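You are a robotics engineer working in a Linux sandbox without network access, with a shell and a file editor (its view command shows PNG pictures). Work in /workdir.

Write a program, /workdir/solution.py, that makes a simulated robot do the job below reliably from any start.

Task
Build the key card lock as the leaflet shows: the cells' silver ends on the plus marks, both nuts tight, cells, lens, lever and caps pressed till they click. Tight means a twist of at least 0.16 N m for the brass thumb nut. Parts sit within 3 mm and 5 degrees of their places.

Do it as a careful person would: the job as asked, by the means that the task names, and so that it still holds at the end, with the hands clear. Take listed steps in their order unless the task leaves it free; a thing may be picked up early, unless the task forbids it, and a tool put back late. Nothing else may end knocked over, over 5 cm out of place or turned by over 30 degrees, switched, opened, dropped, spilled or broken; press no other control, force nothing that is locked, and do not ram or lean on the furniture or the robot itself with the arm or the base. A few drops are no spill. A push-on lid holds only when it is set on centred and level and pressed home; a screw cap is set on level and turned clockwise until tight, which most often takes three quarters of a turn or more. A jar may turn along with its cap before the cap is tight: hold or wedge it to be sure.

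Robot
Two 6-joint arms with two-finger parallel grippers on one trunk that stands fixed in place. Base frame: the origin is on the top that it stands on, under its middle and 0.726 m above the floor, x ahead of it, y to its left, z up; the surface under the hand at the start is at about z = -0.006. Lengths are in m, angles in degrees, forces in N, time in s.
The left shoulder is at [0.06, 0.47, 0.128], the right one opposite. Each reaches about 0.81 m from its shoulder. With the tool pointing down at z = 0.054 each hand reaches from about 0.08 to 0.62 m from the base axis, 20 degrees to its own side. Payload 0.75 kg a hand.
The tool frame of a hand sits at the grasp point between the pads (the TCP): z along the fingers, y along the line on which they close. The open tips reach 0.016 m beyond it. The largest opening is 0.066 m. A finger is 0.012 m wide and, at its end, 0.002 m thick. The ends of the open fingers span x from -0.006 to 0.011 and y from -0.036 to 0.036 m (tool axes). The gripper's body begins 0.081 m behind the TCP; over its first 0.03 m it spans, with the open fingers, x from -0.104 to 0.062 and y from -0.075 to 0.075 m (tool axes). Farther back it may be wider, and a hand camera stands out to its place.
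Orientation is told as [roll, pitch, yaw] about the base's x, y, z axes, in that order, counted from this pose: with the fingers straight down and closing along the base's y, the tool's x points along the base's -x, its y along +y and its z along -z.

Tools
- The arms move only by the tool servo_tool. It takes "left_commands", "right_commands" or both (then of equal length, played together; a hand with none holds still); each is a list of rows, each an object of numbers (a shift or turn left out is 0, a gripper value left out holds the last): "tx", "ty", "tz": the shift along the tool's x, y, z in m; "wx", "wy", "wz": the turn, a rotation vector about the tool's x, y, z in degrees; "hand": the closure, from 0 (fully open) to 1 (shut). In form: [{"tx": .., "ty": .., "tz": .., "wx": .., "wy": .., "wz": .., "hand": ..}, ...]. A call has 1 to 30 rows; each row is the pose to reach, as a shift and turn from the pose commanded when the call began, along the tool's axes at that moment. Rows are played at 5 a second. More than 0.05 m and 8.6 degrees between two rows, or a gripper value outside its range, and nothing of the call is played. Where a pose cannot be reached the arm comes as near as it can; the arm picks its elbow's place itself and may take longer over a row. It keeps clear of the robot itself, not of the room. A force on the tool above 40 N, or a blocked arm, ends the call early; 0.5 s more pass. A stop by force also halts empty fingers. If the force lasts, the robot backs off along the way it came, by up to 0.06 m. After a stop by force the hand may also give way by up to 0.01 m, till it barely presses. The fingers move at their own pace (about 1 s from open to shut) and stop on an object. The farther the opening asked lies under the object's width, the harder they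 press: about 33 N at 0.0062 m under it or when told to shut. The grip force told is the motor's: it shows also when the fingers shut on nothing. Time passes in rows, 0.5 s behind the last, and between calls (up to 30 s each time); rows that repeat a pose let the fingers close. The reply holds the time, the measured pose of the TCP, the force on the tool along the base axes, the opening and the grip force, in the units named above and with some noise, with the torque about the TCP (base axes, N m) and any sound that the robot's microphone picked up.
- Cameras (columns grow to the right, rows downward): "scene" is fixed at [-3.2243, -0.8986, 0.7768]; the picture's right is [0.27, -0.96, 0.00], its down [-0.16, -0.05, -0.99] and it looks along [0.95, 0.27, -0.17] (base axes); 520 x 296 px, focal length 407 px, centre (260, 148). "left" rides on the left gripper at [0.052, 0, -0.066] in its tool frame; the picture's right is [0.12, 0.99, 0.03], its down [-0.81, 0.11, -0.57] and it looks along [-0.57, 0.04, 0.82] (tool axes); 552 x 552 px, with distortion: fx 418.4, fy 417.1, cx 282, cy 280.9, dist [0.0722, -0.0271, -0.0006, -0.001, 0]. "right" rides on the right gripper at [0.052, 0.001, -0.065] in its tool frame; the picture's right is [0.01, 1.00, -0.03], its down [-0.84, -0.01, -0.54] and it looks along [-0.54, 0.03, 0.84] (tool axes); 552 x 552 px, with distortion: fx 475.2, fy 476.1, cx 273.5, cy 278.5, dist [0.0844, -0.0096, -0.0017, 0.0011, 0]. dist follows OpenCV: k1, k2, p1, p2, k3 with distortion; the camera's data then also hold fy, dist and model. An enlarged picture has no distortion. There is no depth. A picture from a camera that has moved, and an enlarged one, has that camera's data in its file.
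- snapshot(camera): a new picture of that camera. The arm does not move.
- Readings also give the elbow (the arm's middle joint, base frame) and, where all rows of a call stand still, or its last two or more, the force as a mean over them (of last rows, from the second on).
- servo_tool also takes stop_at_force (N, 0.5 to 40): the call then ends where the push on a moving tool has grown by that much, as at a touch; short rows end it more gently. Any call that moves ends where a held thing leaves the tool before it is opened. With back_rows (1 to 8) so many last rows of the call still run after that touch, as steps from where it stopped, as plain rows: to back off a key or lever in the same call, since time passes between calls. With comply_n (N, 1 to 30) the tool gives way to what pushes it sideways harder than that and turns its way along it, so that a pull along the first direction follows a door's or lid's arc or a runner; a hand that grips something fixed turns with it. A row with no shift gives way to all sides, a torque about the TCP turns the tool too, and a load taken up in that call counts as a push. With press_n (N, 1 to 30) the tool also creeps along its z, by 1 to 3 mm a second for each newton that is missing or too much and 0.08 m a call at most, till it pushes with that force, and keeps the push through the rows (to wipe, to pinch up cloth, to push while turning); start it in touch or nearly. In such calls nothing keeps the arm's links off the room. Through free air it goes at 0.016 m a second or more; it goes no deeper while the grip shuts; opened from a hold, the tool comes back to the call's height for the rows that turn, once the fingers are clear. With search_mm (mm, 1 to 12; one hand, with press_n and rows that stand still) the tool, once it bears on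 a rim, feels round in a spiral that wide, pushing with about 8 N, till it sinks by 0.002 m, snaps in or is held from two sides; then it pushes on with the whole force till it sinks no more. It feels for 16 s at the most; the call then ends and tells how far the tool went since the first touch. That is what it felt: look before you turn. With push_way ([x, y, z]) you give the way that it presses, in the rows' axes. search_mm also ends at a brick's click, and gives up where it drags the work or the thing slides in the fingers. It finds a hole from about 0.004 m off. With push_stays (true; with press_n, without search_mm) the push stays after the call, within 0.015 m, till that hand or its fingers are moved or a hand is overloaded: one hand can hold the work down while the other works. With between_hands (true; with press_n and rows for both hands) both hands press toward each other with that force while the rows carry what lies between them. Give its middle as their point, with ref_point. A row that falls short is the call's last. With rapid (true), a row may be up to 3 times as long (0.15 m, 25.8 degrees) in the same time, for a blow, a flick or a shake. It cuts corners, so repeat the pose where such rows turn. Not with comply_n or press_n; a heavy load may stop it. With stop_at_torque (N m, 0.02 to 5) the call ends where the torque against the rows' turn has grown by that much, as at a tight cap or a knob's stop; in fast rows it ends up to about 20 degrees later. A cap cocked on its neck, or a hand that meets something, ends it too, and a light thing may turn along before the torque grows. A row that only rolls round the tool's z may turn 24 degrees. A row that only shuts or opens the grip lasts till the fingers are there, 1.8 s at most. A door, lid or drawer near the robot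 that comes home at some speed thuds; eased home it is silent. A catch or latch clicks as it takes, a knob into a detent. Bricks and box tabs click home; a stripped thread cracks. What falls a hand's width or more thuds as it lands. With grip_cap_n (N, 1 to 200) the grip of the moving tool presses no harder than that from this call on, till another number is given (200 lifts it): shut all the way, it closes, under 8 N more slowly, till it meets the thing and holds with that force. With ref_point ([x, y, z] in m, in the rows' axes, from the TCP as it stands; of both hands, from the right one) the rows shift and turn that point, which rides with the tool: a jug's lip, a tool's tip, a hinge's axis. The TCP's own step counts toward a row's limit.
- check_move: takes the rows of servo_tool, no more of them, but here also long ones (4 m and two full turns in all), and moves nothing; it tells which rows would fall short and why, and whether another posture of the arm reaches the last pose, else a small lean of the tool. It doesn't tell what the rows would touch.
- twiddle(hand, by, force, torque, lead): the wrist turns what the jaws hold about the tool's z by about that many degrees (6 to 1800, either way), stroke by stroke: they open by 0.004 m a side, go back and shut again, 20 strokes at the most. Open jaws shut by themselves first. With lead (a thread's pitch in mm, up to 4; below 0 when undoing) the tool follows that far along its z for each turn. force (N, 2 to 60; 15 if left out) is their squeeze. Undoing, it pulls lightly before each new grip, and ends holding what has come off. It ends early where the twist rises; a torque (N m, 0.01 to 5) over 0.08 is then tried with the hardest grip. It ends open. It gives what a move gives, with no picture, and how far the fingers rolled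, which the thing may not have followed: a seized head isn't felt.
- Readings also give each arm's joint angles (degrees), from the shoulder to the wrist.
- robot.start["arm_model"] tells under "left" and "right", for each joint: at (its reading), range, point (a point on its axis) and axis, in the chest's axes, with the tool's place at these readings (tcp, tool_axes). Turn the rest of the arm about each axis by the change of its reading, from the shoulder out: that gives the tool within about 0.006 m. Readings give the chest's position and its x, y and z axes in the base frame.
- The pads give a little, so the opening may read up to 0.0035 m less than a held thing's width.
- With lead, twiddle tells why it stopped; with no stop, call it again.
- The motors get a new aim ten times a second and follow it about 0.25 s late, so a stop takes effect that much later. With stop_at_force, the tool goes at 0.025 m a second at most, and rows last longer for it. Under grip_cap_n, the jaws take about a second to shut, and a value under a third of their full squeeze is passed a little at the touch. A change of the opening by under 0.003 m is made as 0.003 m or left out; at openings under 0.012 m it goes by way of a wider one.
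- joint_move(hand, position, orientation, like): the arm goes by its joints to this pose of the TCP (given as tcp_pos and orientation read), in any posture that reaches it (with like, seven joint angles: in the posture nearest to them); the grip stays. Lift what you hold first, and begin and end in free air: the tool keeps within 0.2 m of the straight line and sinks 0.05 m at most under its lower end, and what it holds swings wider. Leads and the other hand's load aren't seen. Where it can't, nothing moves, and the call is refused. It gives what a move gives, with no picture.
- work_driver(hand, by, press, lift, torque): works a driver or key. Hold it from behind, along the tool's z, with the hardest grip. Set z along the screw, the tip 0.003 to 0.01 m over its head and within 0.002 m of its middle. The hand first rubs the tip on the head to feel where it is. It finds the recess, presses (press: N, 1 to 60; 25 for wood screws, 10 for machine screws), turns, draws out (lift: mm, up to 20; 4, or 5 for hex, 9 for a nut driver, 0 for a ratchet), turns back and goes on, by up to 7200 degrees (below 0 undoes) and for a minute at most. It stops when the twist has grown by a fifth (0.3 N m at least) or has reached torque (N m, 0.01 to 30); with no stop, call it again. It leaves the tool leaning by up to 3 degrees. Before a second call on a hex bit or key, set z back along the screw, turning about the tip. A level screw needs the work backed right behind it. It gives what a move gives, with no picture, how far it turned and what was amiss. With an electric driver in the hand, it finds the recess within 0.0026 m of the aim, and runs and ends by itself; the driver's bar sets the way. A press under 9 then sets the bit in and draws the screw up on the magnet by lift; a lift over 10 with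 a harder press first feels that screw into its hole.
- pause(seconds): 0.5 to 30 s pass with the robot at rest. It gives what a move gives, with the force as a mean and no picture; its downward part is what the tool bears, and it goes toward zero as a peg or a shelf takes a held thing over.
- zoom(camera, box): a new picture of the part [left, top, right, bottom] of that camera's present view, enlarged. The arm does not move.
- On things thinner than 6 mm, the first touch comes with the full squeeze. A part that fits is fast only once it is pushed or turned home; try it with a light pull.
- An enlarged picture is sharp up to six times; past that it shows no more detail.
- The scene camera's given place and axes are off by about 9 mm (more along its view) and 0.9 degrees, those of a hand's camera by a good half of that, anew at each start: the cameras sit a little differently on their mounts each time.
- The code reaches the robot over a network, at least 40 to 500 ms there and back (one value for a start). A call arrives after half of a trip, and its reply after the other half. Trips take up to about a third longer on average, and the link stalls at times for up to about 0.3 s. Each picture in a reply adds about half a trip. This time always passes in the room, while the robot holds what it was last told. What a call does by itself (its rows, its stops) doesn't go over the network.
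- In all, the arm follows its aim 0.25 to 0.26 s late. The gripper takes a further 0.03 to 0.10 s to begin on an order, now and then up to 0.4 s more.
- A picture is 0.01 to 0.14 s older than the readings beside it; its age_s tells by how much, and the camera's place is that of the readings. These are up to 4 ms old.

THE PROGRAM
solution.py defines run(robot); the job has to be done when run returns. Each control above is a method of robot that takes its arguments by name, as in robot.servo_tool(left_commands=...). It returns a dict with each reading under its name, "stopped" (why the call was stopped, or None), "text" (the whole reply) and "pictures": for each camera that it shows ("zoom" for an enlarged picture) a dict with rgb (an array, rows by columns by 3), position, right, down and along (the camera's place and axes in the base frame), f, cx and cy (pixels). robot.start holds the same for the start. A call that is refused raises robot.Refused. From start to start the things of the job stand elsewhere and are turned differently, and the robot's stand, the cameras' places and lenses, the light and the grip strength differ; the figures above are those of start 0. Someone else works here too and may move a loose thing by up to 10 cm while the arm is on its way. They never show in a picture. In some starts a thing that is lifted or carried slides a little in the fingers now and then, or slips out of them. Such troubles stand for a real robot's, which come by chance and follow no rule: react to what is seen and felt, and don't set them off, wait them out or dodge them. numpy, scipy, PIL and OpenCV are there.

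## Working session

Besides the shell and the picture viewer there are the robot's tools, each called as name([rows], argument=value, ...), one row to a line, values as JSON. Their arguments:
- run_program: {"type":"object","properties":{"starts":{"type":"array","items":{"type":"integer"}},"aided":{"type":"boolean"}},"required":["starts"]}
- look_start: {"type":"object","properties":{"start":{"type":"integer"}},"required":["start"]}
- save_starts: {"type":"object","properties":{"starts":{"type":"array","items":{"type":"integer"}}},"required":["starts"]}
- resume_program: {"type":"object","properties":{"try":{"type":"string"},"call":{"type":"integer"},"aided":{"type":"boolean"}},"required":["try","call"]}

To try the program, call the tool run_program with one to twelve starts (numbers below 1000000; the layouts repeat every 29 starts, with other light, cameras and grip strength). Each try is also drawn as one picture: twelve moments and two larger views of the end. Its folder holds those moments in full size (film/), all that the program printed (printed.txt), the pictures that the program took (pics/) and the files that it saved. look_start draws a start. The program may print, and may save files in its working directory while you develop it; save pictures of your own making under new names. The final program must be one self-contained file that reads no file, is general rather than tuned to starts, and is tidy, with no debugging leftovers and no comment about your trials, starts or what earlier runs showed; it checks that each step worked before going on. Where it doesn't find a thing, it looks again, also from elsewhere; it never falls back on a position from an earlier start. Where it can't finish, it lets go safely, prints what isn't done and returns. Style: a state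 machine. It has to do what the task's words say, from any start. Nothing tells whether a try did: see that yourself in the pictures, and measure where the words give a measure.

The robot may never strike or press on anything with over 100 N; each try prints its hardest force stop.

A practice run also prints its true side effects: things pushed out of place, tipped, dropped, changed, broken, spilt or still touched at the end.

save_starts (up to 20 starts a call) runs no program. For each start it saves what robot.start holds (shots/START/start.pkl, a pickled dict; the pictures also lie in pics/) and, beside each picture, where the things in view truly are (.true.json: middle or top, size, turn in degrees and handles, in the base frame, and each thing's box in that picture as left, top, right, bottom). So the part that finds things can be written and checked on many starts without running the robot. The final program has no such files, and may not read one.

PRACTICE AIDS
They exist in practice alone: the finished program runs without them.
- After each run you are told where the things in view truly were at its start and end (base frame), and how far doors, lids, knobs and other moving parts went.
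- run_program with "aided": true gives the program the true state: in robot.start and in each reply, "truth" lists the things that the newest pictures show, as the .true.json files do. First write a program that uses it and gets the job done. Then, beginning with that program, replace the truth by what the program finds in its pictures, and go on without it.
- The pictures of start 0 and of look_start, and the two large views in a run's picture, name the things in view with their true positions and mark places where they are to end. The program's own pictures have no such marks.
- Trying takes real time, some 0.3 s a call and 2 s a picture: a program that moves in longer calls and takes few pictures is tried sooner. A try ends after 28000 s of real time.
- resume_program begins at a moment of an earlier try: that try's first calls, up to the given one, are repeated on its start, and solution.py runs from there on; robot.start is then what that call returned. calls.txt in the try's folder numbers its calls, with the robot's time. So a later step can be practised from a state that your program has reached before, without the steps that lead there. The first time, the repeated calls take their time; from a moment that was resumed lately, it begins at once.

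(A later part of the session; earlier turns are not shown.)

run_program(starts=[164,167,168,170,171,173,174,175,176,177,178,179], aided=true)

```text
start 164: the program ran to its end; ended at 1677 s after 869 calls; force stops 0; side effects: none; picture: runs/051_start164/film.png
truly, at the start (base frame, m): circuit board middle [0.521, -0.321, 0.006], turned -24.0 degrees; reader coil middle [0.19, -0.191, 0.004], turned 0.0 degrees; lock motor middle [0.397, 0.16, 0.008], turned -74.0 degrees; lever hub middle [0.212, -0.263, 0.007], turned 157.0 degrees; spring ring middle [0.117, 0.225, 0.004], turned -30.0 degrees; square spindle middle [0.418, -0.349, 0.029], turned 85.0 degrees; key cylinder middle [0.602, -0.323, 0.01], turned 137.0 degrees; lock cover middle [0.421, -0.077, 0.016], turned -81.0 degrees; orange lock cell middle [0.244, -0.556, 0.005], turned -1.0 degrees; orange lock cell middle [0.473, 0.314, 0.005], turned 118.0 degrees; orange lock cell middle [0.116, 0.044, 0.005], turned -139.0 degrees; orange lock cell middle [0.299, 0.329, 0.005], turned 0.0 degrees; brass thumb nut middle [0.249, -0.041, 0.005], turned 176.0 degrees; brass thumb nut middle [0.229, 0.148, 0.005], turned 149.0 degrees; reader lens middle [0.353, -0.46, 0.005], turned -33.0 degrees; keyhole cap middle [0.233, -0.598, 0.004], turned -163.0 degrees
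truly, at the end (base frame, m): lock cover middle [0.317, -0.091, 0.046], turned -87.0 degrees; brass thumb nut middle [0.31, 0.075, 0.066], turned 44.0 degrees; brass thumb nut middle [0.325, -0.255, 0.066], turned -169.0 degrees; reader lens middle [0.317, -0.089, 0.066], turned -122.0 degrees; keyhole cap middle [0.323, -0.215, 0.065], turned -116.0 degrees; door lever middle [0.269, -0.177, 0.079], turned -87.0 degrees; lever cap middle [0.321, -0.175, 0.1], turned -96.0 degrees; wooden spindle holder middle [0.418, -0.35, 0.009], turned -88.0 degrees; carton of spare cells middle [0.585, 0.435, 0.03], turned -91.0 degrees
inspect: the cell is not where it was
The lock is built.
sim 1677 real 2061 cpu 203

start 167: the program ran to its end; ended at 1536 s after 845 calls; force stops 1, the hardest at 51 N; side effects: none; picture: runs/051_start167/film.png
truly, at the start (base frame, m): circuit board middle [0.291, 0.191, -0.001], turned -94.0 degrees; reader coil middle [0.164, -0.219, -0.003], turned 149.0 degrees; lock motor middle [0.131, 0.078, 0.001], turned -161.0 degrees; lever hub middle [0.342, 0.058, 0.0], turned 13.0 degrees; spring ring middle [0.443, 0.239, -0.003], turned 84.0 degrees; square spindle middle [0.429, -0.333, 0.021], turned -147.0 degrees; lock cover middle [0.46, -0.104, 0.008], turned -89.0 degrees; orange lock cell middle [0.225, -0.469, -0.002], turned -9.0 degrees; orange lock cell middle [0.377, 0.107, -0.002], turned 9.0 degrees; orange lock cell middle [0.197, -0.352, -0.002], turned 1.0 degrees; orange lock cell middle [0.243, -0.519, -0.002], turned 73.0 degrees; brass thumb nut middle [0.44, -0.467, -0.001], turned 32.0 degrees; brass thumb nut middle [0.224, 0.109, -0.001], turned 87.0 degrees; reader lens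 middle [0.322, 0.25, -0.002], turned 23.0 degrees; keyhole cap middle [0.56, -0.425, -0.002], turned 178.0 degrees; door lever middle [0.092, -0.607, 0.003], turned -12.0 degrees
truly, at the end (base frame, m): lock cover middle [0.305, -0.143, 0.036], turned -92.0 degrees; brass thumb nut middle [0.31, 0.008, 0.054], turned -31.0 degrees; brass thumb nut middle [0.3, -0.294, 0.054], turned 37.0 degrees; reader lens middle [0.305, -0.142, 0.054], turned -85.0 degrees; keyhole cap middle [0.301, -0.257, 0.054], turned -53.0 degrees; door lever middle [0.255, -0.218, 0.066], turned -92.0 degrees; lever cap middle [0.302, -0.22, 0.085], turned 8.0 degrees; wooden spindle holder middle [0.428, -0.333, 0.002], turned -44.0 degrees; carton of spare cells middle [0.536, 0.331, 0.021], turned -109.0 degrees; carton of blank cards middle [0.498, -0.677, 0.024], turned -90.0 degrees
pick: the right arm stopped: stopped in row 6 (right hand): the force on the tool passed its limit at 51 N (the readings are from after the stop); the commanded pose is now the measured one
The lock is built.
sim 1536 real 1779 cpu 171

start 168: the program ran to its end; ended at 1719 s after 780 calls; force stops 0; side effects: none; picture: runs/051_start168/film.png
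truly, at the start (base frame, m): circuit board middle [0.585, 0.365, 0.005], turned 81.0 degrees; lock motor middle [0.514, -0.3, 0.007], turned -111.0 degrees; spring ring middle [0.207, -0.441, 0.004], turned -11.0 degrees; square spindle middle [0.269, -0.181, 0.027], turned -20.0 degrees; key cylinder middle [0.412, -0.36, 0.009], turned 98.0 degrees; lock cover middle [0.394, 0.027, 0.015], turned -91.0 degrees; orange lock cell middle [0.579, 0.306, 0.005], turned -2.0 degrees; orange lock cell middle [0.433, 0.338, 0.005], turned 159.0 degrees; orange lock cell middle [0.37, 0.23, 0.005], turned 21.0 degrees; brass thumb nut middle [0.389, -0.208, 0.005], turned -26.0 degrees; reader lens middle [0.236, -0.268, 0.004], turned 101.0 degrees; keyhole cap middle [0.264, 0.332, 0.004], turned -48.0 degrees; door lever middle [0.392, -0.287, 0.009], turned -176.0 degrees; wooden spindle holder middle [0.269, -0.181, 0.009], turned -127.0 degrees; card lock leaflet middle [0.586, -0.039, 0.135], turned -91.0 degrees; carton of blank cards middle [0.487, -0.479, 0.03], turned -46.0 degrees
truly, at the end (base frame, m): circuit board middle [0.299, 0.039, 0.04], turned -96.0 degrees; reader coil middle [0.299, 0.039, 0.039], turned 112.0 degrees; lock cover middle [0.299, 0.038, 0.043], turned -94.0 degrees; brass thumb nut middle [0.287, -0.114, 0.061], turned 92.0 degrees; reader lens middle [0.299, 0.039, 0.061], turned -22.0 degrees; keyhole cap middle [0.29, -0.076, 0.06], turned -154.0 degrees; door lever middle [0.246, -0.034, 0.073], turned -95.0 degrees; carton of blank cards middle [0.487, -0.479, 0.03], turned -46.0 degrees; wooden spindle holder middle [0.269, -0.181, 0.009], turned -125.0 degrees; carton of spare cells middle [0.552, 0.592, 0.03], turned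 -95.0 degrees
The lock is built.
sim 1719 real 2074 cpu 193

start 170: the program ran to its end; ended at 1482 s after 813 calls; force stops 0; side effects: none; picture: runs/051_start170/film.png
truly, at the start (base frame, m): circuit board middle [0.522, -0.385, 0.005], turned 7.0 degrees; reader coil middle [0.046, -0.345, 0.003], turned 72.0 degrees; lock motor middle [0.133, 0.335, 0.007], turned -100.0 degrees; lever hub middle [0.395, -0.453, 0.006], turned 26.0 degrees; spring ring middle [0.376, -0.377, 0.003], turned 130.0 degrees; square spindle middle [0.346, -0.277, 0.028], turned 113.0 degrees; key cylinder middle [0.153, -0.303, 0.009], turned 132.0 degrees; lock cover middle [0.325, -0.014, 0.015], turned -90.0 degrees; orange lock cell middle [0.393, 0.135, 0.004], turned -149.0 degrees; orange lock cell middle [0.372, 0.201, 0.004], turned -143.0 degrees; orange lock cell middle [0.401, 0.07, 0.004], turned -145.0 degrees; orange lock cell middle [0.18, -0.37, 0.004], turned 106.0 degrees; brass thumb nut middle [0.256, 0.353, 0.005], turned 76.0 degrees; brass thumb nut middle [0.313, -0.366, 0.005], turned 1.0 degrees; reader lens middle [0.092, 0.013, 0.004], turned -97.0 degrees; keyhole cap middle [0.105, 0.097, 0.004], turned 159.0 degrees
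truly, at the end (base frame, m): lock cover middle [0.222, -0.088, 0.044], turned -90.0 degrees; brass thumb nut middle [0.223, -0.243, 0.062], turned 19.0 degrees; brass thumb nut middle [0.223, 0.069, 0.062], turned -99.0 degrees; reader lens middle [0.222, -0.086, 0.062], turned -85.0 degrees; keyhole cap middle [0.222, -0.205, 0.062], turned -38.0 degrees; door lever middle [0.174, -0.168, 0.074], turned -89.0 degrees; lever cap middle [0.222, -0.167, 0.094], turned 152.0 degrees; carton of spare cells middle [0.406, 0.475, 0.027], turned -91.0 degrees; wooden spindle holder middle [0.346, -0.277, 0.008], turned -76.0 degrees; carton of blank cards middle [0.452, -0.551, 0.026], turned -92.0 degrees
The lock is built.
sim 1482 real 1846 cpu 196

start 171: the program ran to its end; ended at 1452 s after 767 calls; force stops 0; side effects: none; picture: runs/051_start171/film.png
truly, at the start (base frame, m): circuit board middle [0.56, 0.275, 0.007], turned 169.0 degrees; reader coil middle [0.184, -0.447, 0.005], turned 101.0 degrees; lock motor middle [0.363, -0.448, 0.009], turned -96.0 degrees; lever hub middle [0.219, 0.489, 0.009], turned 155.0 degrees; spring ring middle [0.411, 0.37, 0.005], turned 164.0 degrees; key cylinder middle [0.148, 0.15, 0.011], turned 31.0 degrees; lock cover middle [0.429, 0.012, 0.017], turned -84.0 degrees; orange lock cell middle [0.281, 0.28, 0.007], turned 167.0 degrees; orange lock cell middle [0.071, -0.186, 0.007], turned -166.0 degrees; orange lock cell middle [0.526, 0.202, 0.007], turned -164.0 degrees; orange lock cell middle [0.289, 0.204, 0.007], turned 100.0 degrees; brass thumb nut middle [0.554, -0.427, 0.007], turned 47.0 degrees; brass thumb nut middle [0.44, -0.438, 0.007], turned -15.0 degrees;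 reader lens middle [0.438, -0.236, 0.006], turned -12.0 degrees; keyhole cap middle [0.443, -0.314, 0.006], turned 130.0 degrees; door lever middle [0.179, -0.067, 0.011], turned -176.0 degrees
truly, at the end (base frame, m): lock cover middle [0.305, -0.04, 0.045], turned -90.0 degrees; brass thumb nut middle [0.305, -0.196, 0.064], turned 129.0 degrees; brass thumb nut middle [0.307, 0.114, 0.064], turned -74.0 degrees; reader lens middle [0.305, -0.038, 0.064], turned -56.0 degrees; keyhole cap middle [0.305, -0.156, 0.063], turned 72.0 degrees; door lever middle [0.257, -0.118, 0.076], turned -91.0 degrees; lever cap middle [0.305, -0.118, 0.096], turned 171.0 degrees; wooden spindle holder middle [0.358, -0.27, 0.011], turned -99.0 degrees; carton of spare cells middle [0.553, 0.443, 0.032], turned -133.0 degrees; carton of blank cards middle [0.51, -0.578, 0.028], turned -106.0 degrees
inspect: the coil needs another grip
The lock is built.
sim 1452 real 1833 cpu 194

start 173: the program ran to its end; ended at 1690 s after 848 calls; force stops 0; side effects: none; picture: runs/051_start173/film.png
truly, at the start (base frame, m): circuit board middle [0.558, 0.296, -0.001], turned -161.0 degrees; reader coil middle [0.324, 0.257, -0.003], turned 145.0 degrees; lock cover middle [0.396, 0.091, 0.008], turned -102.0 degrees; orange lock cell middle [0.319, 0.424, -0.002], turned -136.0 degrees; orange lock cell middle [0.384, 0.353, -0.002], turned -102.0 degrees; door lever middle [0.307, -0.165, 0.003], turned -97.0 degrees; card lock leaflet middle [0.547, -0.012, 0.123], turned -104.0 degrees
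truly, at the end (base frame, m): lock cover middle [0.246, 0.059, 0.036], turned -104.0 degrees; brass thumb nut middle [0.209, -0.089, 0.054], turned 54.0 degrees; reader lens middle [0.246, 0.06, 0.054], turned 127.0 degrees; keyhole cap middle [0.218, -0.052, 0.053], turned 158.0 degrees; door lever middle [0.181, -0.004, 0.066], turned -105.0 degrees; lever cap middle [0.227, -0.016, 0.085], turned -56.0 degrees; carton of blank cards middle [0.414, -0.478, 0.022], turned -145.0 degrees; carton of spare cells middle [0.575, 0.506, 0.022], turned -101.0 degrees
inspect: the cell is not where it was
The lock is built.
sim 1690 real 2091 cpu 210

start 174: the program ran to its end; ended at 1585 s after 825 calls; force stops 0; side effects: none; picture: runs/051_start174/film.png
truly, at the start (base frame, m): reader coil middle [0.375, -0.258, -0.001], turned 21.0 degrees; lock motor middle [0.414, 0.246, 0.002], turned 148.0 degrees; spring ring middle [0.463, 0.243, -0.001], turned -95.0 degrees; lock cover middle [0.403, 0.038, 0.01], turned -109.0 degrees; orange lock cell middle [0.485, 0.451, 0.0], turned -90.0 degrees; orange lock cell middle [0.289, 0.31, 0.0], turned 93.0 degrees; reader lens middle [0.471, -0.303, 0.0], turned -5.0 degrees; door lever middle [0.388, -0.189, 0.004], turned 177.0 degrees; card lock leaflet middle [0.599, 0.074, 0.122], turned -100.0 degrees; carton of spare cells middle [0.539, 0.578, 0.022], turned -117.0 degrees
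truly, at the end (base frame, m): lock cover middle [0.285, 0.057, 0.038], turned -97.0 degrees; brass thumb nut middle [0.267, -0.095, 0.056], turned 23.0 degrees; reader lens middle [0.285, 0.058, 0.056], turned -71.0 degrees; keyhole cap middle [0.271, -0.057, 0.055], turned -99.0 degrees; door lever middle [0.229, -0.014, 0.068], turned -97.0 degrees; lever cap middle [0.276, -0.02, 0.087], turned -119.0 degrees; carton of blank cards middle [0.497, -0.49, 0.023], turned -115.0 degrees; carton of spare cells middle [0.539, 0.578, 0.022], turned -117.0 degrees
line_up: the spring ring has turned in the fingers
The lock is built.
sim 1585 real 2037 cpu 201

start 175: the program ran to its end; ended at 1621 s after 802 calls; force stops 0; side effects: none; picture: runs/051_start175/film.png
truly, at the start (base frame, m): circuit board middle [0.476, 0.264, -0.002], turned 67.0 degrees; reader coil middle [0.143, 0.019, -0.004], turned 30.0 degrees; lock motor middle [0.078, -0.336, 0.0], turned 178.0 degrees; lever hub middle [0.442, -0.417, 0.0], turned 15.0 degrees; spring ring middle [0.201, 0.472, -0.004], turned 53.0 degrees; key cylinder middle [0.202, -0.32, 0.003], turned -32.0 degrees; lock cover middle [0.391, -0.048, 0.008], turned 85.0 degrees; orange lock cell middle [0.61, 0.377, -0.002], turned 108.0 degrees; orange lock cell middle [0.405, 0.208, -0.002], turned 60.0 degrees; orange lock cell middle [0.222, -0.389, -0.002], turned -23.0 degrees; orange lock cell middle [0.521, 0.416, -0.002], turned 134.0 degrees; brass thumb nut middle [0.015, -0.315, -0.002], turned -31.0 degrees; brass thumb nut middle [0.045, -0.214, -0.002], turned 124.0 degrees; reader lens middle [0.248, 0.4, -0.003], turned -40.0 degrees; keyhole cap middle [0.324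, 0.329, -0.003], turned 111.0 degrees; door lever middle [0.389, -0.302, 0.003], turned 135.0 degrees
truly, at the end (base frame, m): lock cover middle [0.275, 0.04, 0.039], turned -100.0 degrees; brass thumb nut middle [0.245, -0.123, 0.059], turned 106.0 degrees; brass thumb nut middle [0.303, 0.202, 0.059], turned -55.0 degrees; reader lens middle [0.275, 0.042, 0.058], turned 145.0 degrees; keyhole cap middle [0.253, -0.082, 0.058], turned -127.0 degrees; door lever middle [0.209, -0.034, 0.072], turned -99.0 degrees; lever cap middle [0.26, -0.042, 0.093], turned 166.0 degrees; carton of blank cards middle [0.434, -0.537, 0.022], turned -86.0 degrees; wooden spindle holder middle [0.143, -0.243, 0.002], turned -96.0 degrees; carton of spare cells middle [0.603, 0.541, 0.022], turned -82.0 degrees
carry: the left arm stopped: stopped in row 16 (left hand): the held thing left the tool; the commanded pose is now the measured one
inspect: the hub is not where it was
The lock is built.
sim 1620 real 1924 cpu 181

start 176: the program ran to its end; ended at 1979 s after 963 calls; force stops 0; side effects: none; picture: runs/051_start176/film.png
truly, at the start (base frame, m): circuit board middle [0.223, 0.463, 0.004], turned 162.0 degrees; reader coil middle [0.366, 0.359, 0.002], turned 41.0 degrees; lock motor middle [0.377, -0.386, 0.006], turned -52.0 degrees; lever hub middle [0.478, -0.254, 0.006], turned -48.0 degrees; spring ring middle [0.21, -0.169, 0.002], turned 16.0 degrees; square spindle middle [0.377, -0.13, 0.028], turned 165.0 degrees; key cylinder middle [0.215, 0.365, 0.008], turned 85.0 degrees; lock cover middle [0.424, 0.13, 0.014], turned 101.0 degrees; orange lock cell middle [0.067, 0.244, 0.004], turned 10.0 degrees; orange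 lock cell middle [0.264, -0.246, 0.004], turned -102.0 degrees; orange lock cell middle [0.285, 0.401, 0.004], turned -41.0 degrees; orange lock cell middle [0.311, -0.312, 0.004], turned -80.0 degrees; brass thumb nut middle [0.11, 0.084, 0.004], turned 39.0 degrees; brass thumb nut middle [0.24, 0.612, 0.004], turned 26.0 degrees; reader lens middle [0.146, -0.06, 0.003], turned 73.0 degrees; keyhole cap middle [0.365, 0.507, 0.003], turned -167.0 degrees
truly, at the end (base frame, m): lock cover middle [0.271, 0.089, 0.044], turned -81.0 degrees; brass thumb nut middle [0.246, 0.248, 0.064], turned 25.0 degrees; brass thumb nut middle [0.296, -0.072, 0.064], turned -71.0 degrees; reader lens middle [0.271, 0.09, 0.063], turned -99.0 degrees; keyhole cap middle [0.289, -0.032, 0.063], turned 172.0 degrees; door lever middle [0.233, 0.0, 0.076], turned -82.0 degrees; lever cap middle [0.283, 0.007, 0.097], turned 144.0 degrees; carton of spare cells middle [0.474, 0.62, 0.028], turned -89.0 degrees; wooden spindle holder middle [0.378, -0.131, 0.008], turned -89.0 degrees; carton of blank cards middle [0.593, -0.333, 0.027], turned -38.0 degrees; card lock leaflet middle [0.576, 0.169, 0.137], turned -79.0 degrees
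pick: the left arm stopped: stopped in row 6 (left hand): the held thing left the tool; the commanded pose is now the measured one
The lock is built.
sim 1978 real 2320 cpu 191

start 177: the program ran to its end; ended at 1583 s after 862 calls; force stops 0; side effects: none; picture: runs/051_start177/film.png
truly, at the start (base frame, m): circuit board middle [0.203, 0.238, 0.005], turned -150.0 degrees; reader coil middle [-0.04, 0.193, 0.003], turned -173.0 degrees; lock motor middle [-0.045, 0.28, 0.007], turned -118.0 degrees; lever hub middle [0.069, 0.151, 0.006], turned 90.0 degrees; spring ring middle [0.232, -0.516, 0.003], turned -4.0 degrees; square spindle middle [0.297, -0.288, 0.029], turned 10.0 degrees; key cylinder middle [0.287, -0.413, 0.009], turned 18.0 degrees; lock cover middle [0.317, -0.072, 0.015], turned -79.0 degrees; orange lock cell middle [0.158, 0.349, 0.004], turned -176.0 degrees; orange lock cell middle [0.605, -0.38, 0.004], turned 35.0 degrees; orange lock cell middle [0.288, 0.173, 0.004], turned -148.0 degrees; orange lock cell middle [0.297, 0.283, 0.004], turned 178.0 degrees; brass thumb nut middle [0.445, -0.385, 0.004], turned 179.0 degrees; brass thumb nut middle [0.197, -0.377, 0.004], turned 99.0 degrees; reader lens middle [0.118, -0.057, 0.004], turned 43.0 degrees; keyhole cap middle [0.38, -0.353, 0.003], turned -75.0 degrees
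truly, at the end (base frame, m): lock cover middle [0.21, -0.034, 0.045], turned -80.0 degrees; brass thumb nut middle [0.24, -0.194, 0.065], turned -12.0 degrees; brass thumb nut middle [0.181, 0.129, 0.065], turned 124.0 degrees; reader lens middle [0.21, -0.032, 0.065], turned 37.0 degrees; keyhole cap middle [0.232, -0.156, 0.064], turned -126.0 degrees; door lever middle [0.175, -0.124, 0.078], turned -81.0 degrees; lever cap middle [0.225, -0.116, 0.099], turned 80.0 degrees; carton of spare cells middle [0.348, 0.507, 0.027], turned -125.0 degrees; wooden spindle holder middle [0.297, -0.289, 0.008], turned -95.0 degrees; carton of blank cards middle [0.577, -0.509, 0.028], turned -102.0 degrees
pick: the cell has moved
inspect: the hub needs another grip
inspect: the lever needs another grip
The lock is built.
sim 1583 real 1987 cpu 227

start 178: the program ran to its end; ended at 1471 s after 845 calls; force stops 0; side effects: none; picture: runs/051_start178/film.png
truly, at the start (base frame, m): circuit board middle [0.077, 0.266, 0.005], turned -51.0 degrees; reader coil middle [0.296, -0.431, 0.004], turned 122.0 degrees; lock motor middle [0.452, 0.295, 0.007], turned 8.0 degrees; lever hub middle [0.239, -0.392, 0.007], turned 139.0 degrees; spring ring middle [0.23, 0.237, 0.004], turned -33.0 degrees; square spindle middle [0.374, -0.253, 0.027], turned -17.0 degrees; key cylinder middle [0.407, -0.33, 0.009], turned -78.0 degrees; lock cover middle [0.373, -0.037, 0.014], turned -91.0 degrees; orange lock cell middle [0.297, 0.192, 0.005], turned -51.0 degrees; orange lock cell middle [0.292, 0.353, 0.005], turned -122.0 degrees; orange lock cell middle [0.385, 0.22, 0.005], turned 84.0 degrees; brass thumb nut middle [0.254, -0.456, 0.005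], turned -36.0 degrees; brass thumb nut middle [0.199, 0.166, 0.005], turned -33.0 degrees; reader lens middle [0.496, -0.504, 0.004], turned 90.0 degrees; door lever middle [0.174, -0.166, 0.009], turned 80.0 degrees; lever cap middle [0.062, -0.063, 0.004], turned 89.0 degrees
truly, at the end (base frame, m): lock cover middle [0.247, -0.105, 0.042], turned -92.0 degrees; brass thumb nut middle [0.252, 0.046, 0.06], turned -40.0 degrees; brass thumb nut middle [0.243, -0.254, 0.06], turned -35.0 degrees; reader lens middle [0.247, -0.104, 0.06], turned -150.0 degrees; keyhole cap middle [0.244, -0.218, 0.06], turned -112.0 degrees; door lever middle [0.198, -0.179, 0.072], turned -93.0 degrees; lever cap middle [0.245, -0.181, 0.091], turned 26.0 degrees; carton of spare cells middle [0.481, 0.433, 0.03], turned -76.0 degrees; wooden spindle holder middle [0.373, -0.254, 0.009], turned -92.0 degrees; carton of blank cards middle [0.491, -0.62, 0.03], turned -127.0 degrees; card lock leaflet middle [0.558, -0.196, 0.121], turned -87.0 degrees
line_up: the spring ring has turned in the fingers
The lock is built.
sim 1471 real 1853 cpu 191

start 179: the program ran to its end; ended at 1469 s after 821 calls; force stops 0; side effects: none; picture: runs/051_start179/film.png
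truly, at the start (base frame, m): circuit board middle [0.48, 0.347, 0.001], turned -108.0 degrees; reader coil middle [0.127, -0.036, -0.001], turned 14.0 degrees; lock motor middle [0.479, -0.337, 0.003], turned -46.0 degrees; lever hub middle [0.255, -0.448, 0.002], turned -36.0 degrees; spring ring middle [0.27, 0.388, -0.001], turned -115.0 degrees; square spindle middle [0.251, -0.272, 0.024], turned 13.0 degrees; key cylinder middle [0.221, -0.346, 0.005], turned 23.0 degrees; lock cover middle [0.434, 0.011, 0.01], turned -82.0 degrees; orange lock cell middle [0.025, 0.138, 0.0], turned 145.0 degrees; orange lock cell middle [0.116, -0.237, 0.0], turned -19.0 degrees; orange lock cell middle [0.339, 0.264, 0.0], turned -80.0 degrees; orange lock cell middle [0.076, 0.062, 0.0], turned 179.0 degrees; brass thumb nut middle [0.255, 0.315, 0.0], turned 159.0 degrees; brass thumb nut middle [0.089, -0.297, 0.0], turned 83.0 degrees; reader lens middle [0.075, -0.142, 0.0], turned 123.0 degrees; keyhole cap middle [0.183, 0.38, -0.001], turned -81.0 degrees
truly, at the end (base frame, m): lock cover middle [0.278, 0.015, 0.04], turned -86.0 degrees; brass thumb nut middle [0.268, 0.174, 0.059], turned -157.0 degrees; brass thumb nut middle [0.288, -0.144, 0.059], turned -162.0 degrees; reader lens middle [0.278, 0.017, 0.059], turned -54.0 degrees; keyhole cap middle [0.285, -0.105, 0.058], turned 65.0 degrees; door lever middle [0.233, -0.068, 0.071], turned -87.0 degrees; lever cap middle [0.283, -0.065, 0.092], turned -7.0 degrees; wooden spindle holder middle [0.25, -0.272, 0.004], turned -61.0 degrees; carton of blank cards middle [0.491, -0.465, 0.023], turned -83.0 degrees; carton of spare cells middle [0.515, 0.502, 0.022], turned -73.0 degrees
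The lock is built.
sim 1469 real 1855 cpu 176
```

```bash
cd /workdir/dev; python digest.py 51; python audit.py 51
```

```text
164 FINISH lever cap | !inspect: cell is not where it was @93; search cell x4 @182; set_down motor @259; set_down spring ring @327; set_down lever x2 @645; press lever @708; press keyhole cap @763; set_down lever cap @827
167 FINISH lever cap | search hub @210; set_down spring ring @308; set_down key cylinder @383; !pick: right arm stopped: stopped in row 6 (right hand): force on t @647; set_down lever x2 @662; press keyhole cap @756
168 FINISH lever cap | search hub @209; sits key cylinder 0.64 0.4mm 3.6deg @380; set_down lever x2 @607; press lever cap @756
170 FINISH lever cap | search hub @222; set_down motor @261; search coil @360; line_up nut @498; set_down nut @573; set_down lever @667
171 FINISH lever cap | !inspect: coil needs another grip @328; search coil x4 @331; set_down lever x2 @609
173 FINISH lever cap | !inspect: cell is not where it was @151; search cell @187; search hub @218; line_up nut @469; set_down lever x2 @621; press lever @681; press keyhole cap @736; press lever cap @823
174 FINISH lever cap | search cell @180; sits motor 0.64 2.6mm 0.3deg @256; search board @261; line_up spring ring @310; !line_up: spring ring has turned in fingers @310; set_down nut @473; set_down lever x2 @633; press lever @692
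175 FINISH lever cap | !SOUND heard: thud @165; !carry: left arm stopped: stopped in row 16 (left hand): held thing  @165; hunt cell @169; !inspect: hub is not where it was @246; set_down lever @660
176 FINISH lever cap | !pick: left arm stopped: stopped in row 6 (left hand): held thing l @96; hunt cell @105; set_down lever x2 @664; press lever @730; press lever cap x2 @855; regrip lever cap @883
177 FINISH lever cap | !pick: cell has moved @193; search cell x2 @197; set_down cell @214; !inspect: hub needs another grip @252; search coil @382; search lever x2 @665; !inspect: lever needs another grip @667; set_down lever x2 @683; press lever @744
178 FINISH lever cap | search hub @211; set_down motor @252; line_up spring ring @349; !line_up: spring ring has turned in fingers @349; set_down spring ring @354; sits spindle 0.69 1.6mm 4.0deg @470; search lever @666; set_down lever x2 @677; press lever @732
179 FINISH lever cap | set_down lever x2 @616; press lever @673; press keyhole cap @740
51_164 18 | spindle [ 1.2 -0.3 -2. ] yaw 0 tilt 0
51_167 18 | spindle [ 0.2 -0.2 -1.5] yaw 2 tilt 0
51_168 18 | key cylinder [ 0.6 -0.1 -0. ] yaw 4 tilt 0; spindle [ 0.7  0.1 -2.2] yaw 1 tilt 0; lever [-1.7 -0.1  0.8] yaw -1 tilt 0
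51_170 17 | spindle [ 0.6  0.3 -1.6] yaw 0 tilt 0; lever [ 1.7 -0.  -0.1] yaw 1 tilt 0
51_171 17 | spindle [ 0.3 -0.4 -1.9] yaw 0 tilt 1; lens [-1.1 -1.   1.1] yaw 0 tilt 0
51_173 18 | 
51_174 18 | hub [-0.1  0.1  0. ] yaw 3 tilt 0; motor [0.2 2.  2.5] yaw 0 tilt 8; coil [ 1.4 -0.7  0.4] yaw 0 tilt 0; spindle [-0.5 -0.3 -1.6] yaw 2 tilt 1
51_175 17 | spindle [ 0.6 -0.2 -1.6] yaw -1 tilt 0
51_176 16 | spindle [ 0.2  0.3 -1.7] yaw -1 tilt 0
51_177 16 | hub [-0.4  0.5  0.3] yaw 3 tilt 0; spindle [-0.2  0.4 -1.9] yaw 2 tilt 2
51_178 18 | hub [-0.2 -0.2 -0.3] yaw 4 tilt 0; spindle [ 0.4 -0.  -1.8] yaw 5 tilt 0
51_179 16 | spindle [ 0.3 -0.3 -1.8] yaw 0 tilt 0
```

```bash
cd /workdir/dev; cat tr.py lg.sh show.py; ./lg.sh 51_174 232 262 "route\|off"; python tr.py 51_174 "lock motor" 225 | head -30
```

```text
"""truth history of a thing: tr.py RUN name"""
from lib import *
last={}
for n,name,k,x in stream(rundir(sys.argv[1])+'/rec.pkl'):
    if isinstance(x,str) or name!='snapshot' or n<int(sys.argv[3] if len(sys.argv)>3 else 0): continue
    for it in x.get('truth',[]):
        if sys.argv[2] in it['name']:
            s=(tuple(it['centre']),it['yaw'],it['tilt'])
            if s not in last: print(n,it['name'][-12:],*s,end=' | '); last[s]=1
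print()
#!/bin/bash
# lg.sh RUN_START from to
d=/workdir/runs/$(printf %03d ${1%_*})_start${1#*_}
awk -v a=$2 -v b=$3 '/^[A-Z_]+ .*@/{split($0,p,"@");n=p[2]+0} n>=a&&n<=b' $d/log.txt | grep -v "${4:-trim}" | cut -c1-150 | tr '\n' '|' | sed 's/|\([A-Z]\)/\n\1/g; s/  */ /g'; echo
"""show.py run_start n n n ... [z=zoom] [c=cols] [crop=u,v,r] [raw=1]; n may be run_start:n"""
from lib import *
opt=dict(a.split('=') for a in sys.argv[1:] if '=' in a); ims=[]; cache={}
for a in [a for a in sys.argv[1:] if '=' not in a]:
    if '_' in a:
        r,s=a.split('_'); d=f'/workdir/runs/{int(r):03d}_start{s}'
        R={n:list(x['pictures'].values())[0]['rgb'] for n,name,k,x in stream(d+'/rec.pkl') if name=='snapshot'}; TR=list(stream(d+'/tracks.pkl')); continue
    n=min(R,key=lambda m:abs(m-int(a)-.1)); z=float(opt.get('z',1)); im=cv2.imdecode(R[n],1)[...,::-1]; im=(255*(im/255)**float(opt.get('g',.8))).astype(np.uint8)
    im=cv2.resize(im,None,fx=z,fy=z,interpolation=cv2.INTER_AREA if z<1 else cv2.INTER_CUBIC); T=[t for t in TR if t[0]==n]
    T=[max((t for t in T if t[1]==f),key=lambda t:t[2]) for f in dict.fromkeys(t[1] for t in T)]
    for t,col in zip([] if 'raw' in opt else T,[(0,255,0),(255,0,255),(0,255,255),(255,255,0)]):
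        for u,w in (t[3].astype(float)+.5)*z: im[int(w),int(u)]=col
    if 'crop' in opt: u,w,r=map(float,opt['crop'].split(',')); im=cv2.getRectSubPix(im,(int(2*r*z),)*2,(round((552-u)*z)+.5,round((552-w)*z)+.5))
    im=np.ascontiguousarray(im[::-1,::-1]); cv2.putText(im,f'{s}:{n} '+' '.join('%.2f'%t[2] for t in T),(3,14),0,.5,(0,255,255),1); ims.append(im)
sheet(ims,min(len(ims),int(opt.get('c',3))))
CHOOSE hub @235 t=422| plan motor left cost 4 (1,3) gaps 32,25 from [408. 245.] to seat lean 0
INSPECT motor @235 t=422| # 238| seen motor 0.73 [1.12 -0.36 1.53 -0.9 -0.38 0.05]
PICK motor @238 t=428| # 241| close 0.65 [-0.4 0.28 -0.04 -0.47 -0.2 0.25]| glided [0.81 0.07 -0.16]| landed [0.81 0.07 -0.16]| gripped 17.50 18.39 [0.46 0.09 -2.14 0.11 0.16 -0.08] [-0.9 0.4 1.4]| # 245| held 0.52 17.50 [0.29 0.11 -1.67 0.4 0.43 0.31]
CARRY motor @245 t=438| # 249| held 0.44 17.50 [0.43 0.11 -1.67 0.27 0.05 0.09]| located 0.60 0.64 [0.18 0.42 0.02] [-0.04 0.05 -0.1 ]
LINE_UP motor @249 t=454| # 251| held 0.44 17.50 [0.41 0.17 -1.68 0.09 0.06 -0.02]| located 0.49 0.51 [-0.16 0.54 0.05] [-0.06 0.11 -0.11]| trim [0.26 0.13 -0.32]
PUSH motor @252 t=459| push 2.00 [1.96 -0.41 4.49] [0.17 -0.12 0.23] [-2. 3.4 -0.3] 17.50| push 2.00 [1.5 -1.45 0.94] [-0.44 -0.34 -0.11] [0.9 -2. 8.4] 17.50
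CHECK motor @256 t=465| # 259| # 261| located 0.71 0.75 [-0.46 0.09 0.1 ] [0.03 -0. -0.09]| measured 0.64 [0.08 0.73 0.51 0.22 0.05 -0.26]| located 0.61 0.64 [-0.33 -0.05 -0.08] [0.09 0.05 -0.02]| measured 0.64 [0.19 0.73 3.73 7.08 0.58 0.18]| sits motor 0.64 [-0.05 0.52 2.52] [0.22 0.05 -0.26] False
CHOOSE motor @261 t=474| plan board none
SEARCH board @261 t=474| # 263|
233 lock motor (0.414, 0.246, 0.002) 148.0 0 | 245 lock motor (0.414, 0.245, 0.05) 148.0 0 | 249 lock motor (0.257, 0.021, 0.067) -97.0 1 | 251 lock motor (0.282, 0.018, 0.044) -97.0 1 | 259 lock motor (0.283, 0.018, 0.036) -97.0 8 | 
```

```bash
cd /workdir; cat src/40_lock.py src/45_parts.py src/55_kit.py
```

```text
# ---------------------------------------------------------------- the kit
# The lock's frame lies on the middle of its plate: x runs from the cells to the lever, z is up.
# A part's frame lies on its underside and has the lock's axes once the part is fitted.

TABLE_Z, TABLE_EDGES = -32.8, np.array([[-650, -352], [638, 445]])
STUD_X, HUB_X, KEY_X, MOTOR_X, BOARD_X = 162.5, 82.5, 122.5, 40.5, -1.5
BAYS = [(x, y) for x in (-119.5, -61.5) for y in (16.0, -16.0)]


def bay_shape():
    """The print on the floor of a cell's bay; its plus mark is at +x."""
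    s = Shape(2.0)
    for k in (-1, 1):
        s.line((-22.2, 5 * k, 2.3), (19.3, 5 * k, 2.3)).line((19.3, 5 * k, 2.3), (19.3, 2 * k, 2.3))
        s.line((19.3, 2 * k, 2.3), (22.1, 2 * k, 2.3))
        for j in (-1, 1):
            corner = (13.7 + 0.7 * j, 0.7 * k, 2.3)
            s.line(corner, (13.7 + 3.8 * j, 0.7 * k, 2.3)).line(corner, (13.7 + 0.7 * j, 3.8 * k, 2.3))
    for x, half in ((-22.2, 5), (8.1, 5), (22.1, 2)):
        s.line((x, -half, 2.3), (x, half, 2.3))
    return s


def body_shape():
    """The block with the bare lock plate on it."""
    s = Shape(3.0).box(-196, 196, -47.6, 47.6, TABLE_Z, -3.5).box(-172, 172, -25.9, 25.9, -3.5, 0, "t")
    s.box(-148.5, -32.5, -26, 26, 0, 2.3, "")
    for x0, x1 in ((-148.5, -145.9), (-93.1, -87.9), (-35.1, -32.5)):
        s.box(x0, x1, -26, 26, 0, 12.5, "t")
    for x in (-148.5, -32.5):
        s.line((x, -26, 0), (x, 26, 0))
    for (x, y), dx, dy in itertools.product(BAYS, (-18, 18), (-8.8, 8.8)):
        s.box(x + dx - 2.9, x + dx + 2.9, y + dy - 1.2, y + dy + 1.2, 2.3, 8.7, "ts")
    s.pitch = 2.0
    for k in (-1, 1):
        s.tube(6, 0, 23.5, at=shift(k * STUD_X)).tube(3, 23.5, 38.4, at=shift(k * STUD_X), edges="ts")
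        s.circle(4.9, -1.9, shift(k * 188.2))
        peg = shift(BOARD_X + k * 19, 17)
        s.tube(4.2, 0, 3.7, at=peg).tube(2, 3.7, 9.2, at=peg, edges="ts")
    s.box(BOARD_X - 20, BOARD_X + 20, -21, -15, 0, 3.7)
    x0, x1, y = MOTOR_X - 13, MOTOR_X + 13, 24
    for inset, z in ((0, 0), (0, 6), (1.4, 6), (2.6, 4.75), (2.6, 0)):
        s.rect(x0 + inset, x1 - inset, inset - y, y - inset, z)
        if inset and z:
            for wall in ((x0, x0 + inset, -y, y), (x1 - inset, x1, -y, y),
                         (x0, x1, -y, inset - y), (x0, x1, y - inset, y)):
                s.box(*wall, 0, z, "")
    for x, radius, bore, top, gap in ((HUB_X, 18, 12.9, 5.9, 0.3), (KEY_X, 12, 8.95, 7.8, 0)):
        at = shift(x)
        s.tube(radius, 0, top, bore + 1, at, gap=gap).tube(radius, 0, top - 1, bore, at, "")
        s.circle(bore + 1, top, at, gap).circle(bore, top - 1, at, gap).circle(bore, 0, at, gap)
    return s


def lock_shape(bay_turns=()):
    s = body_shape()
    for (x, y), yaw in zip(BAYS, bay_turns):
        s.join(bay_shape(), pose(rot(Z * yaw), (x, y, 0)))
    return s


def cap_shape(radius, bore, top):
    s = Shape().tube(radius, 0.4, top - 1.5, bore + 0.5).tube(radius - 1.5, 5.8, top, edges="t")
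    return s.circle(radius, 5.8).circle(bore + 0.5, 0).circle(bore, 5.8)


def nut_shape():
    return Shape().tube(11.8, 5, 14).tube(7, 0.4, 5).circle(3.15, 14).circle(3.15, 0.4)


def ring_shape(radius, bore, top):
    s = Shape().tube(radius, 0.4, top, bore + 1).tube(radius - 1, 1, 10, bore, edges="")
    return s.circle(bore + 1, 11).circle(bore, 10).circle(bore, 1)


def cell_shape():
    s = Shape().tube(6.95, -25.1, 23.9, at=ALONG_X).circle(6.95, 11, ALONG_X)
    return s.tube(2.4, 23.9, 25.2, at=ALONG_X, edges="ts")


def hub_shape():
    s = Shape().tube(12.4, 0.5, 17.8).box(-24.1, -12.1, -2.6, 2.6, 0.2, 5.4)
    return s.rect(-4.3, 4.3, -4.3, 4.3, 18).rect(-4.3, 4.3, -4.3, 4.3, 0.3)


def motor_shape():
    s = Shape().box(-9.85, 9.85, -20.9, -1.4, 0.3, 18.8).box(-10, 10, -1.4, 20.9, 0.3, 4.9)
    return s.tube(7, -1.4, 18.8, at=shift(z=11.6) @ ALONG_Y)


def board_shape():
    s = Shape().tube(10, 1.6, 13.5).tube(8.5, 1.6, 15, edges="t").box(-25, 25, -22, 22, 0, 1.6, "tb")
    for k in (-1, 1):
        s.circle(2.45, 1.6, shift(19 * k, 17)).rect(17 * k, 23 * k, -20, -14, 2.1)
        for y in (-8, -3, 2, 7):
            s.rect(19.9 * k, 22.1 * k, y - 1.6, y + 1.6, 1.7)
    return s


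def key_cylinder_shape():
    return Shape(slot=23).tube(8.5, 0.5, 22.7).rect(-0.8, 0.8, -4.2, 4.2, 23)


def spindle_shape():
    return Shape().box(-4, 4, -4, 4, 1, 53).box(-3, 3, -3, 3, 0, 54, "t")


def cover_shape():
    s = Shape(3.0).box(-176.5, 176.5, -30, 30, 0, 29.5)
    s.pitch = 1.2
    for k in (-1, 1):
        s.circle(3.3, 29.5, shift(k * STUD_X)).circle(2.35, 30, shift(-40.4, 8 * k))
    for at, radius, bore in ((shift(BOARD_X), 15.4, 11.7), (shift(KEY_X), 8.5, 6.2)):
        s.tube(radius, 29.5, 34, at=at, edges="b").tube(radius + 0.45, 33.4, 34.45, at=at, edges="t")
        s.circle(bore, 34.45, at)
    return s.circle(6.2, 29.5, shift(HUB_X))


def lever_shape():
    s = Shape(2.0).tube(13.9, 0.5, 33.5).tube(10.8, 33.5, 38, edges="ts").tube(9.8, 33.5, 39, edges="t")
    for x in (-3.3, 3.3):
        s.tube(6.4, -111, -13, at=shift(x, 0, 25.45) @ ALONG_Y, edges="s")
        s.tube(6.4, 4, 28, at=shift(x, -108.8), edges="s")
    s.box(-3.3, 3.3, -111, -13, 19.1, 31.8, "").box(-3.3, 3.3, -115.2, -102.4, 4, 28, "")
    return s.rect(-4.75, 4.75, -4.75, 4.75, 0)


def leaflet_shape():
    """The leaning leaflet with its panels' borders; its frame lies on the middle of its foot."""
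    face = Shape(6.0).box(-207, 207, -3, 300, -4, 0, "").rect(-203, 203, 0, 296, 0)
    for y in (8, 92, 176, 260):
        face.line((-194, y, 0), (194, y, 0))
    for x, y0, y1 in ((-97, 8, 260), (0, 92, 260), (97, 92, 260), (49, 8, 92)):
        face.line((x, y0, 0), (x, y1, 0))
    for y, depth in ((110, 160), (200, 90), (260, 40)):
        face.box(-203, 203, 0, y, -depth, -4, "")
    return Shape().join(face, turn(X * 60 * DEG))


def stand_shape():
    """The robot's own feet and camera pole, in the base frame."""
    s = Shape().tube(52, -15, 72, edges="").tube(26, 0, 700, at=turn(-Y * 7 * DEG), edges="")
    for y in (-470, 470):
        s.tube(92, -15, 14, at=shift(60, y), edges="").tube(72, 0, 95, at=shift(60, y), edges="")
        s.box(-150, 60, y - 75, y + 75, -15, 70, "")
    return s


def walls_shape():
    """The walls behind the table and to its left, in the lock's frame."""
    return Shape().box(-1200, 1200, 452, 900, -200, 900, "").box(-1200, -770, -900, 900, -200, 900, "")


# ---------------------------------------------------------------- parts and seats

ALL_ROUND, HALF_ROUND, ACROSS_Y, ACROSS_X = range(0, 360, 15), range(0, 180, 15), (0, 180), (90, 270)
LEANS = (0, 10, -10, 20, -20, 30, -30)
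STEEP, FROM_BELOW = (40, -40, 50, -50), (70, -70, 90, -90, 110, -110, 130, -130, 140, -140, 160, -160, 180)


@dataclass(eq=False)
class Grip:
    """The tool's pose in a part's frame, the width it holds, how awkward it is, whether it serves at a seat,
    and how the part is tipped when it is stood on its foot with this grip."""
    T: np.ndarray
    width: float
    cost: float
    fits: bool
    tipped: np.ndarray = None


@dataclass(eq=False)
class Kind:
    """A kind of part. Its colour is given against the table's, and it looks the same when turned by the period.
    The odd grips serve when it has tumbled."""
    name: str
    shape: Shape
    colour: tuple
    clarity: float
    grips: list
    period: float = TURN
    rests: tuple = (np.eye(4),)
    axis: tuple = (0, 0, 1)
    patch: np.ndarray = None
    scattered: bool = True
    odd_grips: list = field(default_factory=list)
    reversible: bool = False
    weight: float = 0.0

    def yaws(self, pitch):
        """Turns about the vertical that make a difference."""
        return np.arange(0, self.period or TURN * (self.axis[2] == 0) or pitch, pitch)

    def likenesses(self):
        """The turns that leave the part as it is."""
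        return [turn(np.multiply(self.axis, a)) for a in np.arange(0, TURN - 1e-6, self.period or 15 * DEG)]

    def lying(self, angle, like):
        """How it rests when it is tipped over by this angle, to the same side as at a given pose."""
        T = turn(Y * angle) @ turn(Z * np.arctan2(like[2, 1], -like[2, 0])) @ shift(z=-self.shape.middle[2])
        return shift(z=-apply(T, self.shape.points)[:, 2].min()) @ T

    def overturned(self, T):
        return T @ turn(np.pi * X, np.mean(self.shape.bounds, 0))

    def nearest(self, T, other):
        """The likeness of the pose T that is turned most like the other pose."""
        angle = rotvec(inv(T) @ other) @ self.axis
        return T @ turn(np.multiply(self.axis, angle - wrap(angle, self.period) if self.period else angle))


@dataclass(eq=False)
class Seat:
    """Where a part belongs in the lock, how far above that it first meets the seat, and what holds it there."""
    kind: Kind
    T: np.ndarray
    depth: float
    host: "Seat" = None
    fastening: str = ""
    origin: np.ndarray = None
    found: np.ndarray = None
    fastened: bool = False
    done: bool = False


def squeezed(held, grip):
    """A part's pose in the tool's frame, once the shutting fingers have pushed it to their middle."""
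    return shift(y=-apply(held @ grip.T, PAD)[1]) @ held


def make_kit(k):
    """The kinds of part of a kit that is k times the nominal size."""

    def grips(centre, width, yaws, leans=LEANS, rolls=(0,), cost=0.0, fits=True):
        return [Grip(tool_pose(k * np.array(centre), yaw * DEG, 0, roll * DEG) @ turn(Y * lean * DEG)
                     @ shift(*-PAD - 1.73 * abs(np.sin(2 * lean * DEG)) * Z), k * width, cost, fits)
                for lean in leans for yaw in yaws for roll in rolls]

    def odd(high, low, width, yaws=(0,), from_below=None):
        return (grips(high * Z, width, yaws, STEEP, fits=False)
                + grips(low * Z, width, from_below or yaws, FROM_BELOW, fits=False))

    def endwise(height, yaws=(0,), aside=0.0):
        """Grips on the two ends of a part that lies on its side."""
        return [grip for yaw in yaws for roll in (90, -90) for x in (-3, 0, 3)
                for grip in grips(rot(Z * yaw * DEG) @ (x, -aside * np.sign(roll), height / 2), height,
                                  [yaw], [0], [roll], 4 + abs(x), False)]

    def cap(name, radius, bore, height, colour, clarity):
        return Kind(name, cap_shape(radius, bore, height), colour, clarity, grips(7 * Z, 2 * radius, [0]), 0,
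                    patch=k * (height * Z + 6.5 * np.array([X, Y, 0 * X, -X, -Y])),
                    odd_grips=odd(7.5, 4.5, 2 * radius) + endwise(height, aside=bore))

    def ring(name, radius, bore, height, colour, clarity):
        return Kind(name, ring_shape(radius, bore, height), colour, clarity, grips(7 * Z, 2 * radius, [0]), 0,
                    odd_grips=odd(7.5, 4.5, 2 * radius) + endwise(height, aside=bore + 1), reversible=True)

    def righting(way, yaw, height, lift):
        """A grip on the lying lever's hub, with one finger beside the bar."""
        T = tool_pose(k * height * Z, (90 - way * 65) * DEG, 60 * DEG) @ turn(Z * yaw) @ shift(*-PAD)
        return Grip(T, k * 27.8, 0, False, shift(z=lift) @ turn(-Y * way * 17 * DEG, -13.5 * way * k * X))

    def toppling(way, yaw):
        """A grip on the upper wall of a cover that lies on its side."""
        T = tool_pose(k * np.array([0, 22 * way, 14.75]), 0, 0, -way * np.pi / 2) @ turn(Z * yaw) @ shift(*-PAD)
        return Grip(T, k * 29.5, 0, False, turn(X * way * 36 * DEG, -30 * way * k * Y))

    along_bar = [grip for y, cost in ((-28, 0), (-60, 5), (-92, 12)) for width, rolls in ((20, [0]), (12.8, (90, -90)))
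                 for grip in grips((0, y, 25.4), width, ACROSS_X, LEANS, rolls, cost, False)]
    on_side = [shift(z=13.9 * k) @ turn(X * 2.1 * DEG) @ turn(Y * way * np.pi / 2) @ shift(z=-18 * k)
               for way in (-1, 1)]
    kinds = [
        Kind("cell", cell_shape(), (0.8, -0.6, -0.35), 0.52,
             grips(0 * Z, 13.9, ACROSS_Y) + grips(0 * Z, 50.3, ACROSS_X, [0], cost=8)
             + [grip for x in (-14, 14) for grip in grips(x * X, 13.9, ACROSS_Y, (0, 25, -25), cost=5, fits=False)],
             0, (shift(z=6.95 * k),), (1, 0, 0), k * np.linspace(-21 * X, -13 * X, 5),
             odd_grips=grips(0 * Z, 13.9, ACROSS_Y, STEEP, fits=False)),
        Kind("hub", hub_shape(), (0.38, -0.72, -0.42), 0.68, grips(13 * Z, 24.8, ALL_ROUND),
             odd_grips=odd(13, 9, 24.8, ALL_ROUND, [yaw for yaw in ALL_ROUND if abs(wrap(yaw, 180)) < 50])
             + endwise(17.8, ALL_ROUND, 6)),
        Kind("motor", motor_shape(), (0.16, -0.14, 0.3), 0.6,
             grips((0, -9, 13), 19.7, ACROSS_X) + grips((0, -1, 12), 39.7, ACROSS_Y, cost=4),
             odd_grips=odd(11, 9, 41, ACROSS_Y) + grips((0, -9, 11), 19.7, ACROSS_X, STEEP, fits=False)),
        Kind("board", board_shape(), (-0.46, -0.55, -0.57), 0.65, grips(9.5 * Z, 20, ALL_ROUND),
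             odd_grips=odd(5, 2, 44, ACROSS_Y)),
        ring("spring ring", 19.9, 12.85, 10.9, (-0.16, 0.32, -0.3), 0.7),
        ring("coil", 15.9, 10.35, 10.5, (0.69, -0.52, -0.58), 0.72),
        Kind("key cylinder", key_cylinder_shape(), (0.33, -0.65, -0.33), 0.65,
             grips(16 * Z, 17, HALF_ROUND), np.pi,
             odd_grips=odd(14, 10, 17, HALF_ROUND) + endwise(22.7, HALF_ROUND, 1)),
        Kind("holder", Shape().tube(22, 0, 22, 6.5).tube(7, 0, 4, edges=""), (0.36, -0.39, -0.17), 0.7, [], 0),
        Kind("spindle", spindle_shape(), (0.16, -0.12, 0.0), 0.6, grips(42 * Z, 8, [0]), np.pi / 2, (),
             odd_grips=grips(40 * Z, 8, [0], STEEP) + odd(27, 27, 8) + endwise(54, range(0, 90, 15), 3),
             scattered=False, reversible=True),
        Kind("cover", cover_shape(), (0.35, -0.55, -0.15), 0.65, grips(17 * Z, 60, ACROSS_Y),
             odd_grips=[toppling(way, yaw) for way in (-1, 1) for yaw in (0, np.pi)], scattered=False, weight=2),
        Kind("nut", nut_shape(), (0.4, -0.73, -0.37), 0.73, grips(8 * Z, 23.8, [0]), 0,
             odd_grips=odd(9.5, 7, 23.8) + endwise(14, aside=5)),
        Kind("lever", lever_shape(), (0.3, -0.5, -0.1), 0.6,
             grips(22 * Z, 27.8, (258, 270, 282)) + grips(22 * Z, 27.8, (78, 90, 102), cost=4)
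             + along_bar + [righting(way, *how) for way in (-1, 1) for how in ((0, 5.2, 0.5), (np.pi, 3.8, 3.5))],
             rests=(np.eye(4), *on_side), weight=1),
        cap("keyhole cap", 12, 9, 12, (0.15, -0.11, -0.05), 0.56),
        cap("lens", 21, 16, 13, (0.18, -0.12, -1.2), 0.65),
        cap("lever cap", 14, 11.1, 12, (0.47, -0.24, -0.56), 0.66),
    ]
    for kind in kinds:
        kind.shape = kind.shape.scaled(k)
    return {kind.name: kind for kind in kinds}


def make_seats(kit, k, bay_turns):
    """The seats in the leaflet's order."""

    def seat(name, x, z, depth, host=None, fastening="", y=0.0, yaw=0.0):
        return Seat(kit[name], pose(rot(Z * yaw), k * np.array([x, y, z])), k * depth, host, fastening)

    hub, board, cover = seat("hub", HUB_X, 0, 5.9), seat("board", BOARD_X, 3.7, 5.5), seat("cover", 0, -3, 32)
    spindle = seat("spindle", HUB_X, 2, 16, hub)
    lever = seat("lever", HUB_X, 26.5, 29.5, spindle, "click")
    return [*(seat("cell", x, 9.3, 9, None, "click", y, yaw) for (x, y), yaw in zip(BAYS, bay_turns)),
            hub, seat("motor", MOTOR_X, 0, 6), board,
            seat("spring ring", HUB_X, 5.9, 12, hub), seat("coil", BOARD_X, 5.3, 13.4, board),
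            seat("key cylinder", KEY_X, 0, 7.8), spindle, cover,
            seat("nut", -STUD_X, 26.5, 12, None, "thread"), seat("nut", STUD_X, 26.5, 12, None, "thread"),
            lever, seat("keyhole cap", KEY_X, 26.5, 5, cover, "click"), seat("lens", BOARD_X, 26.5, 5, cover, "click"),
            seat("lever cap", HUB_X, 60.5, 5, lever, "click")]
```

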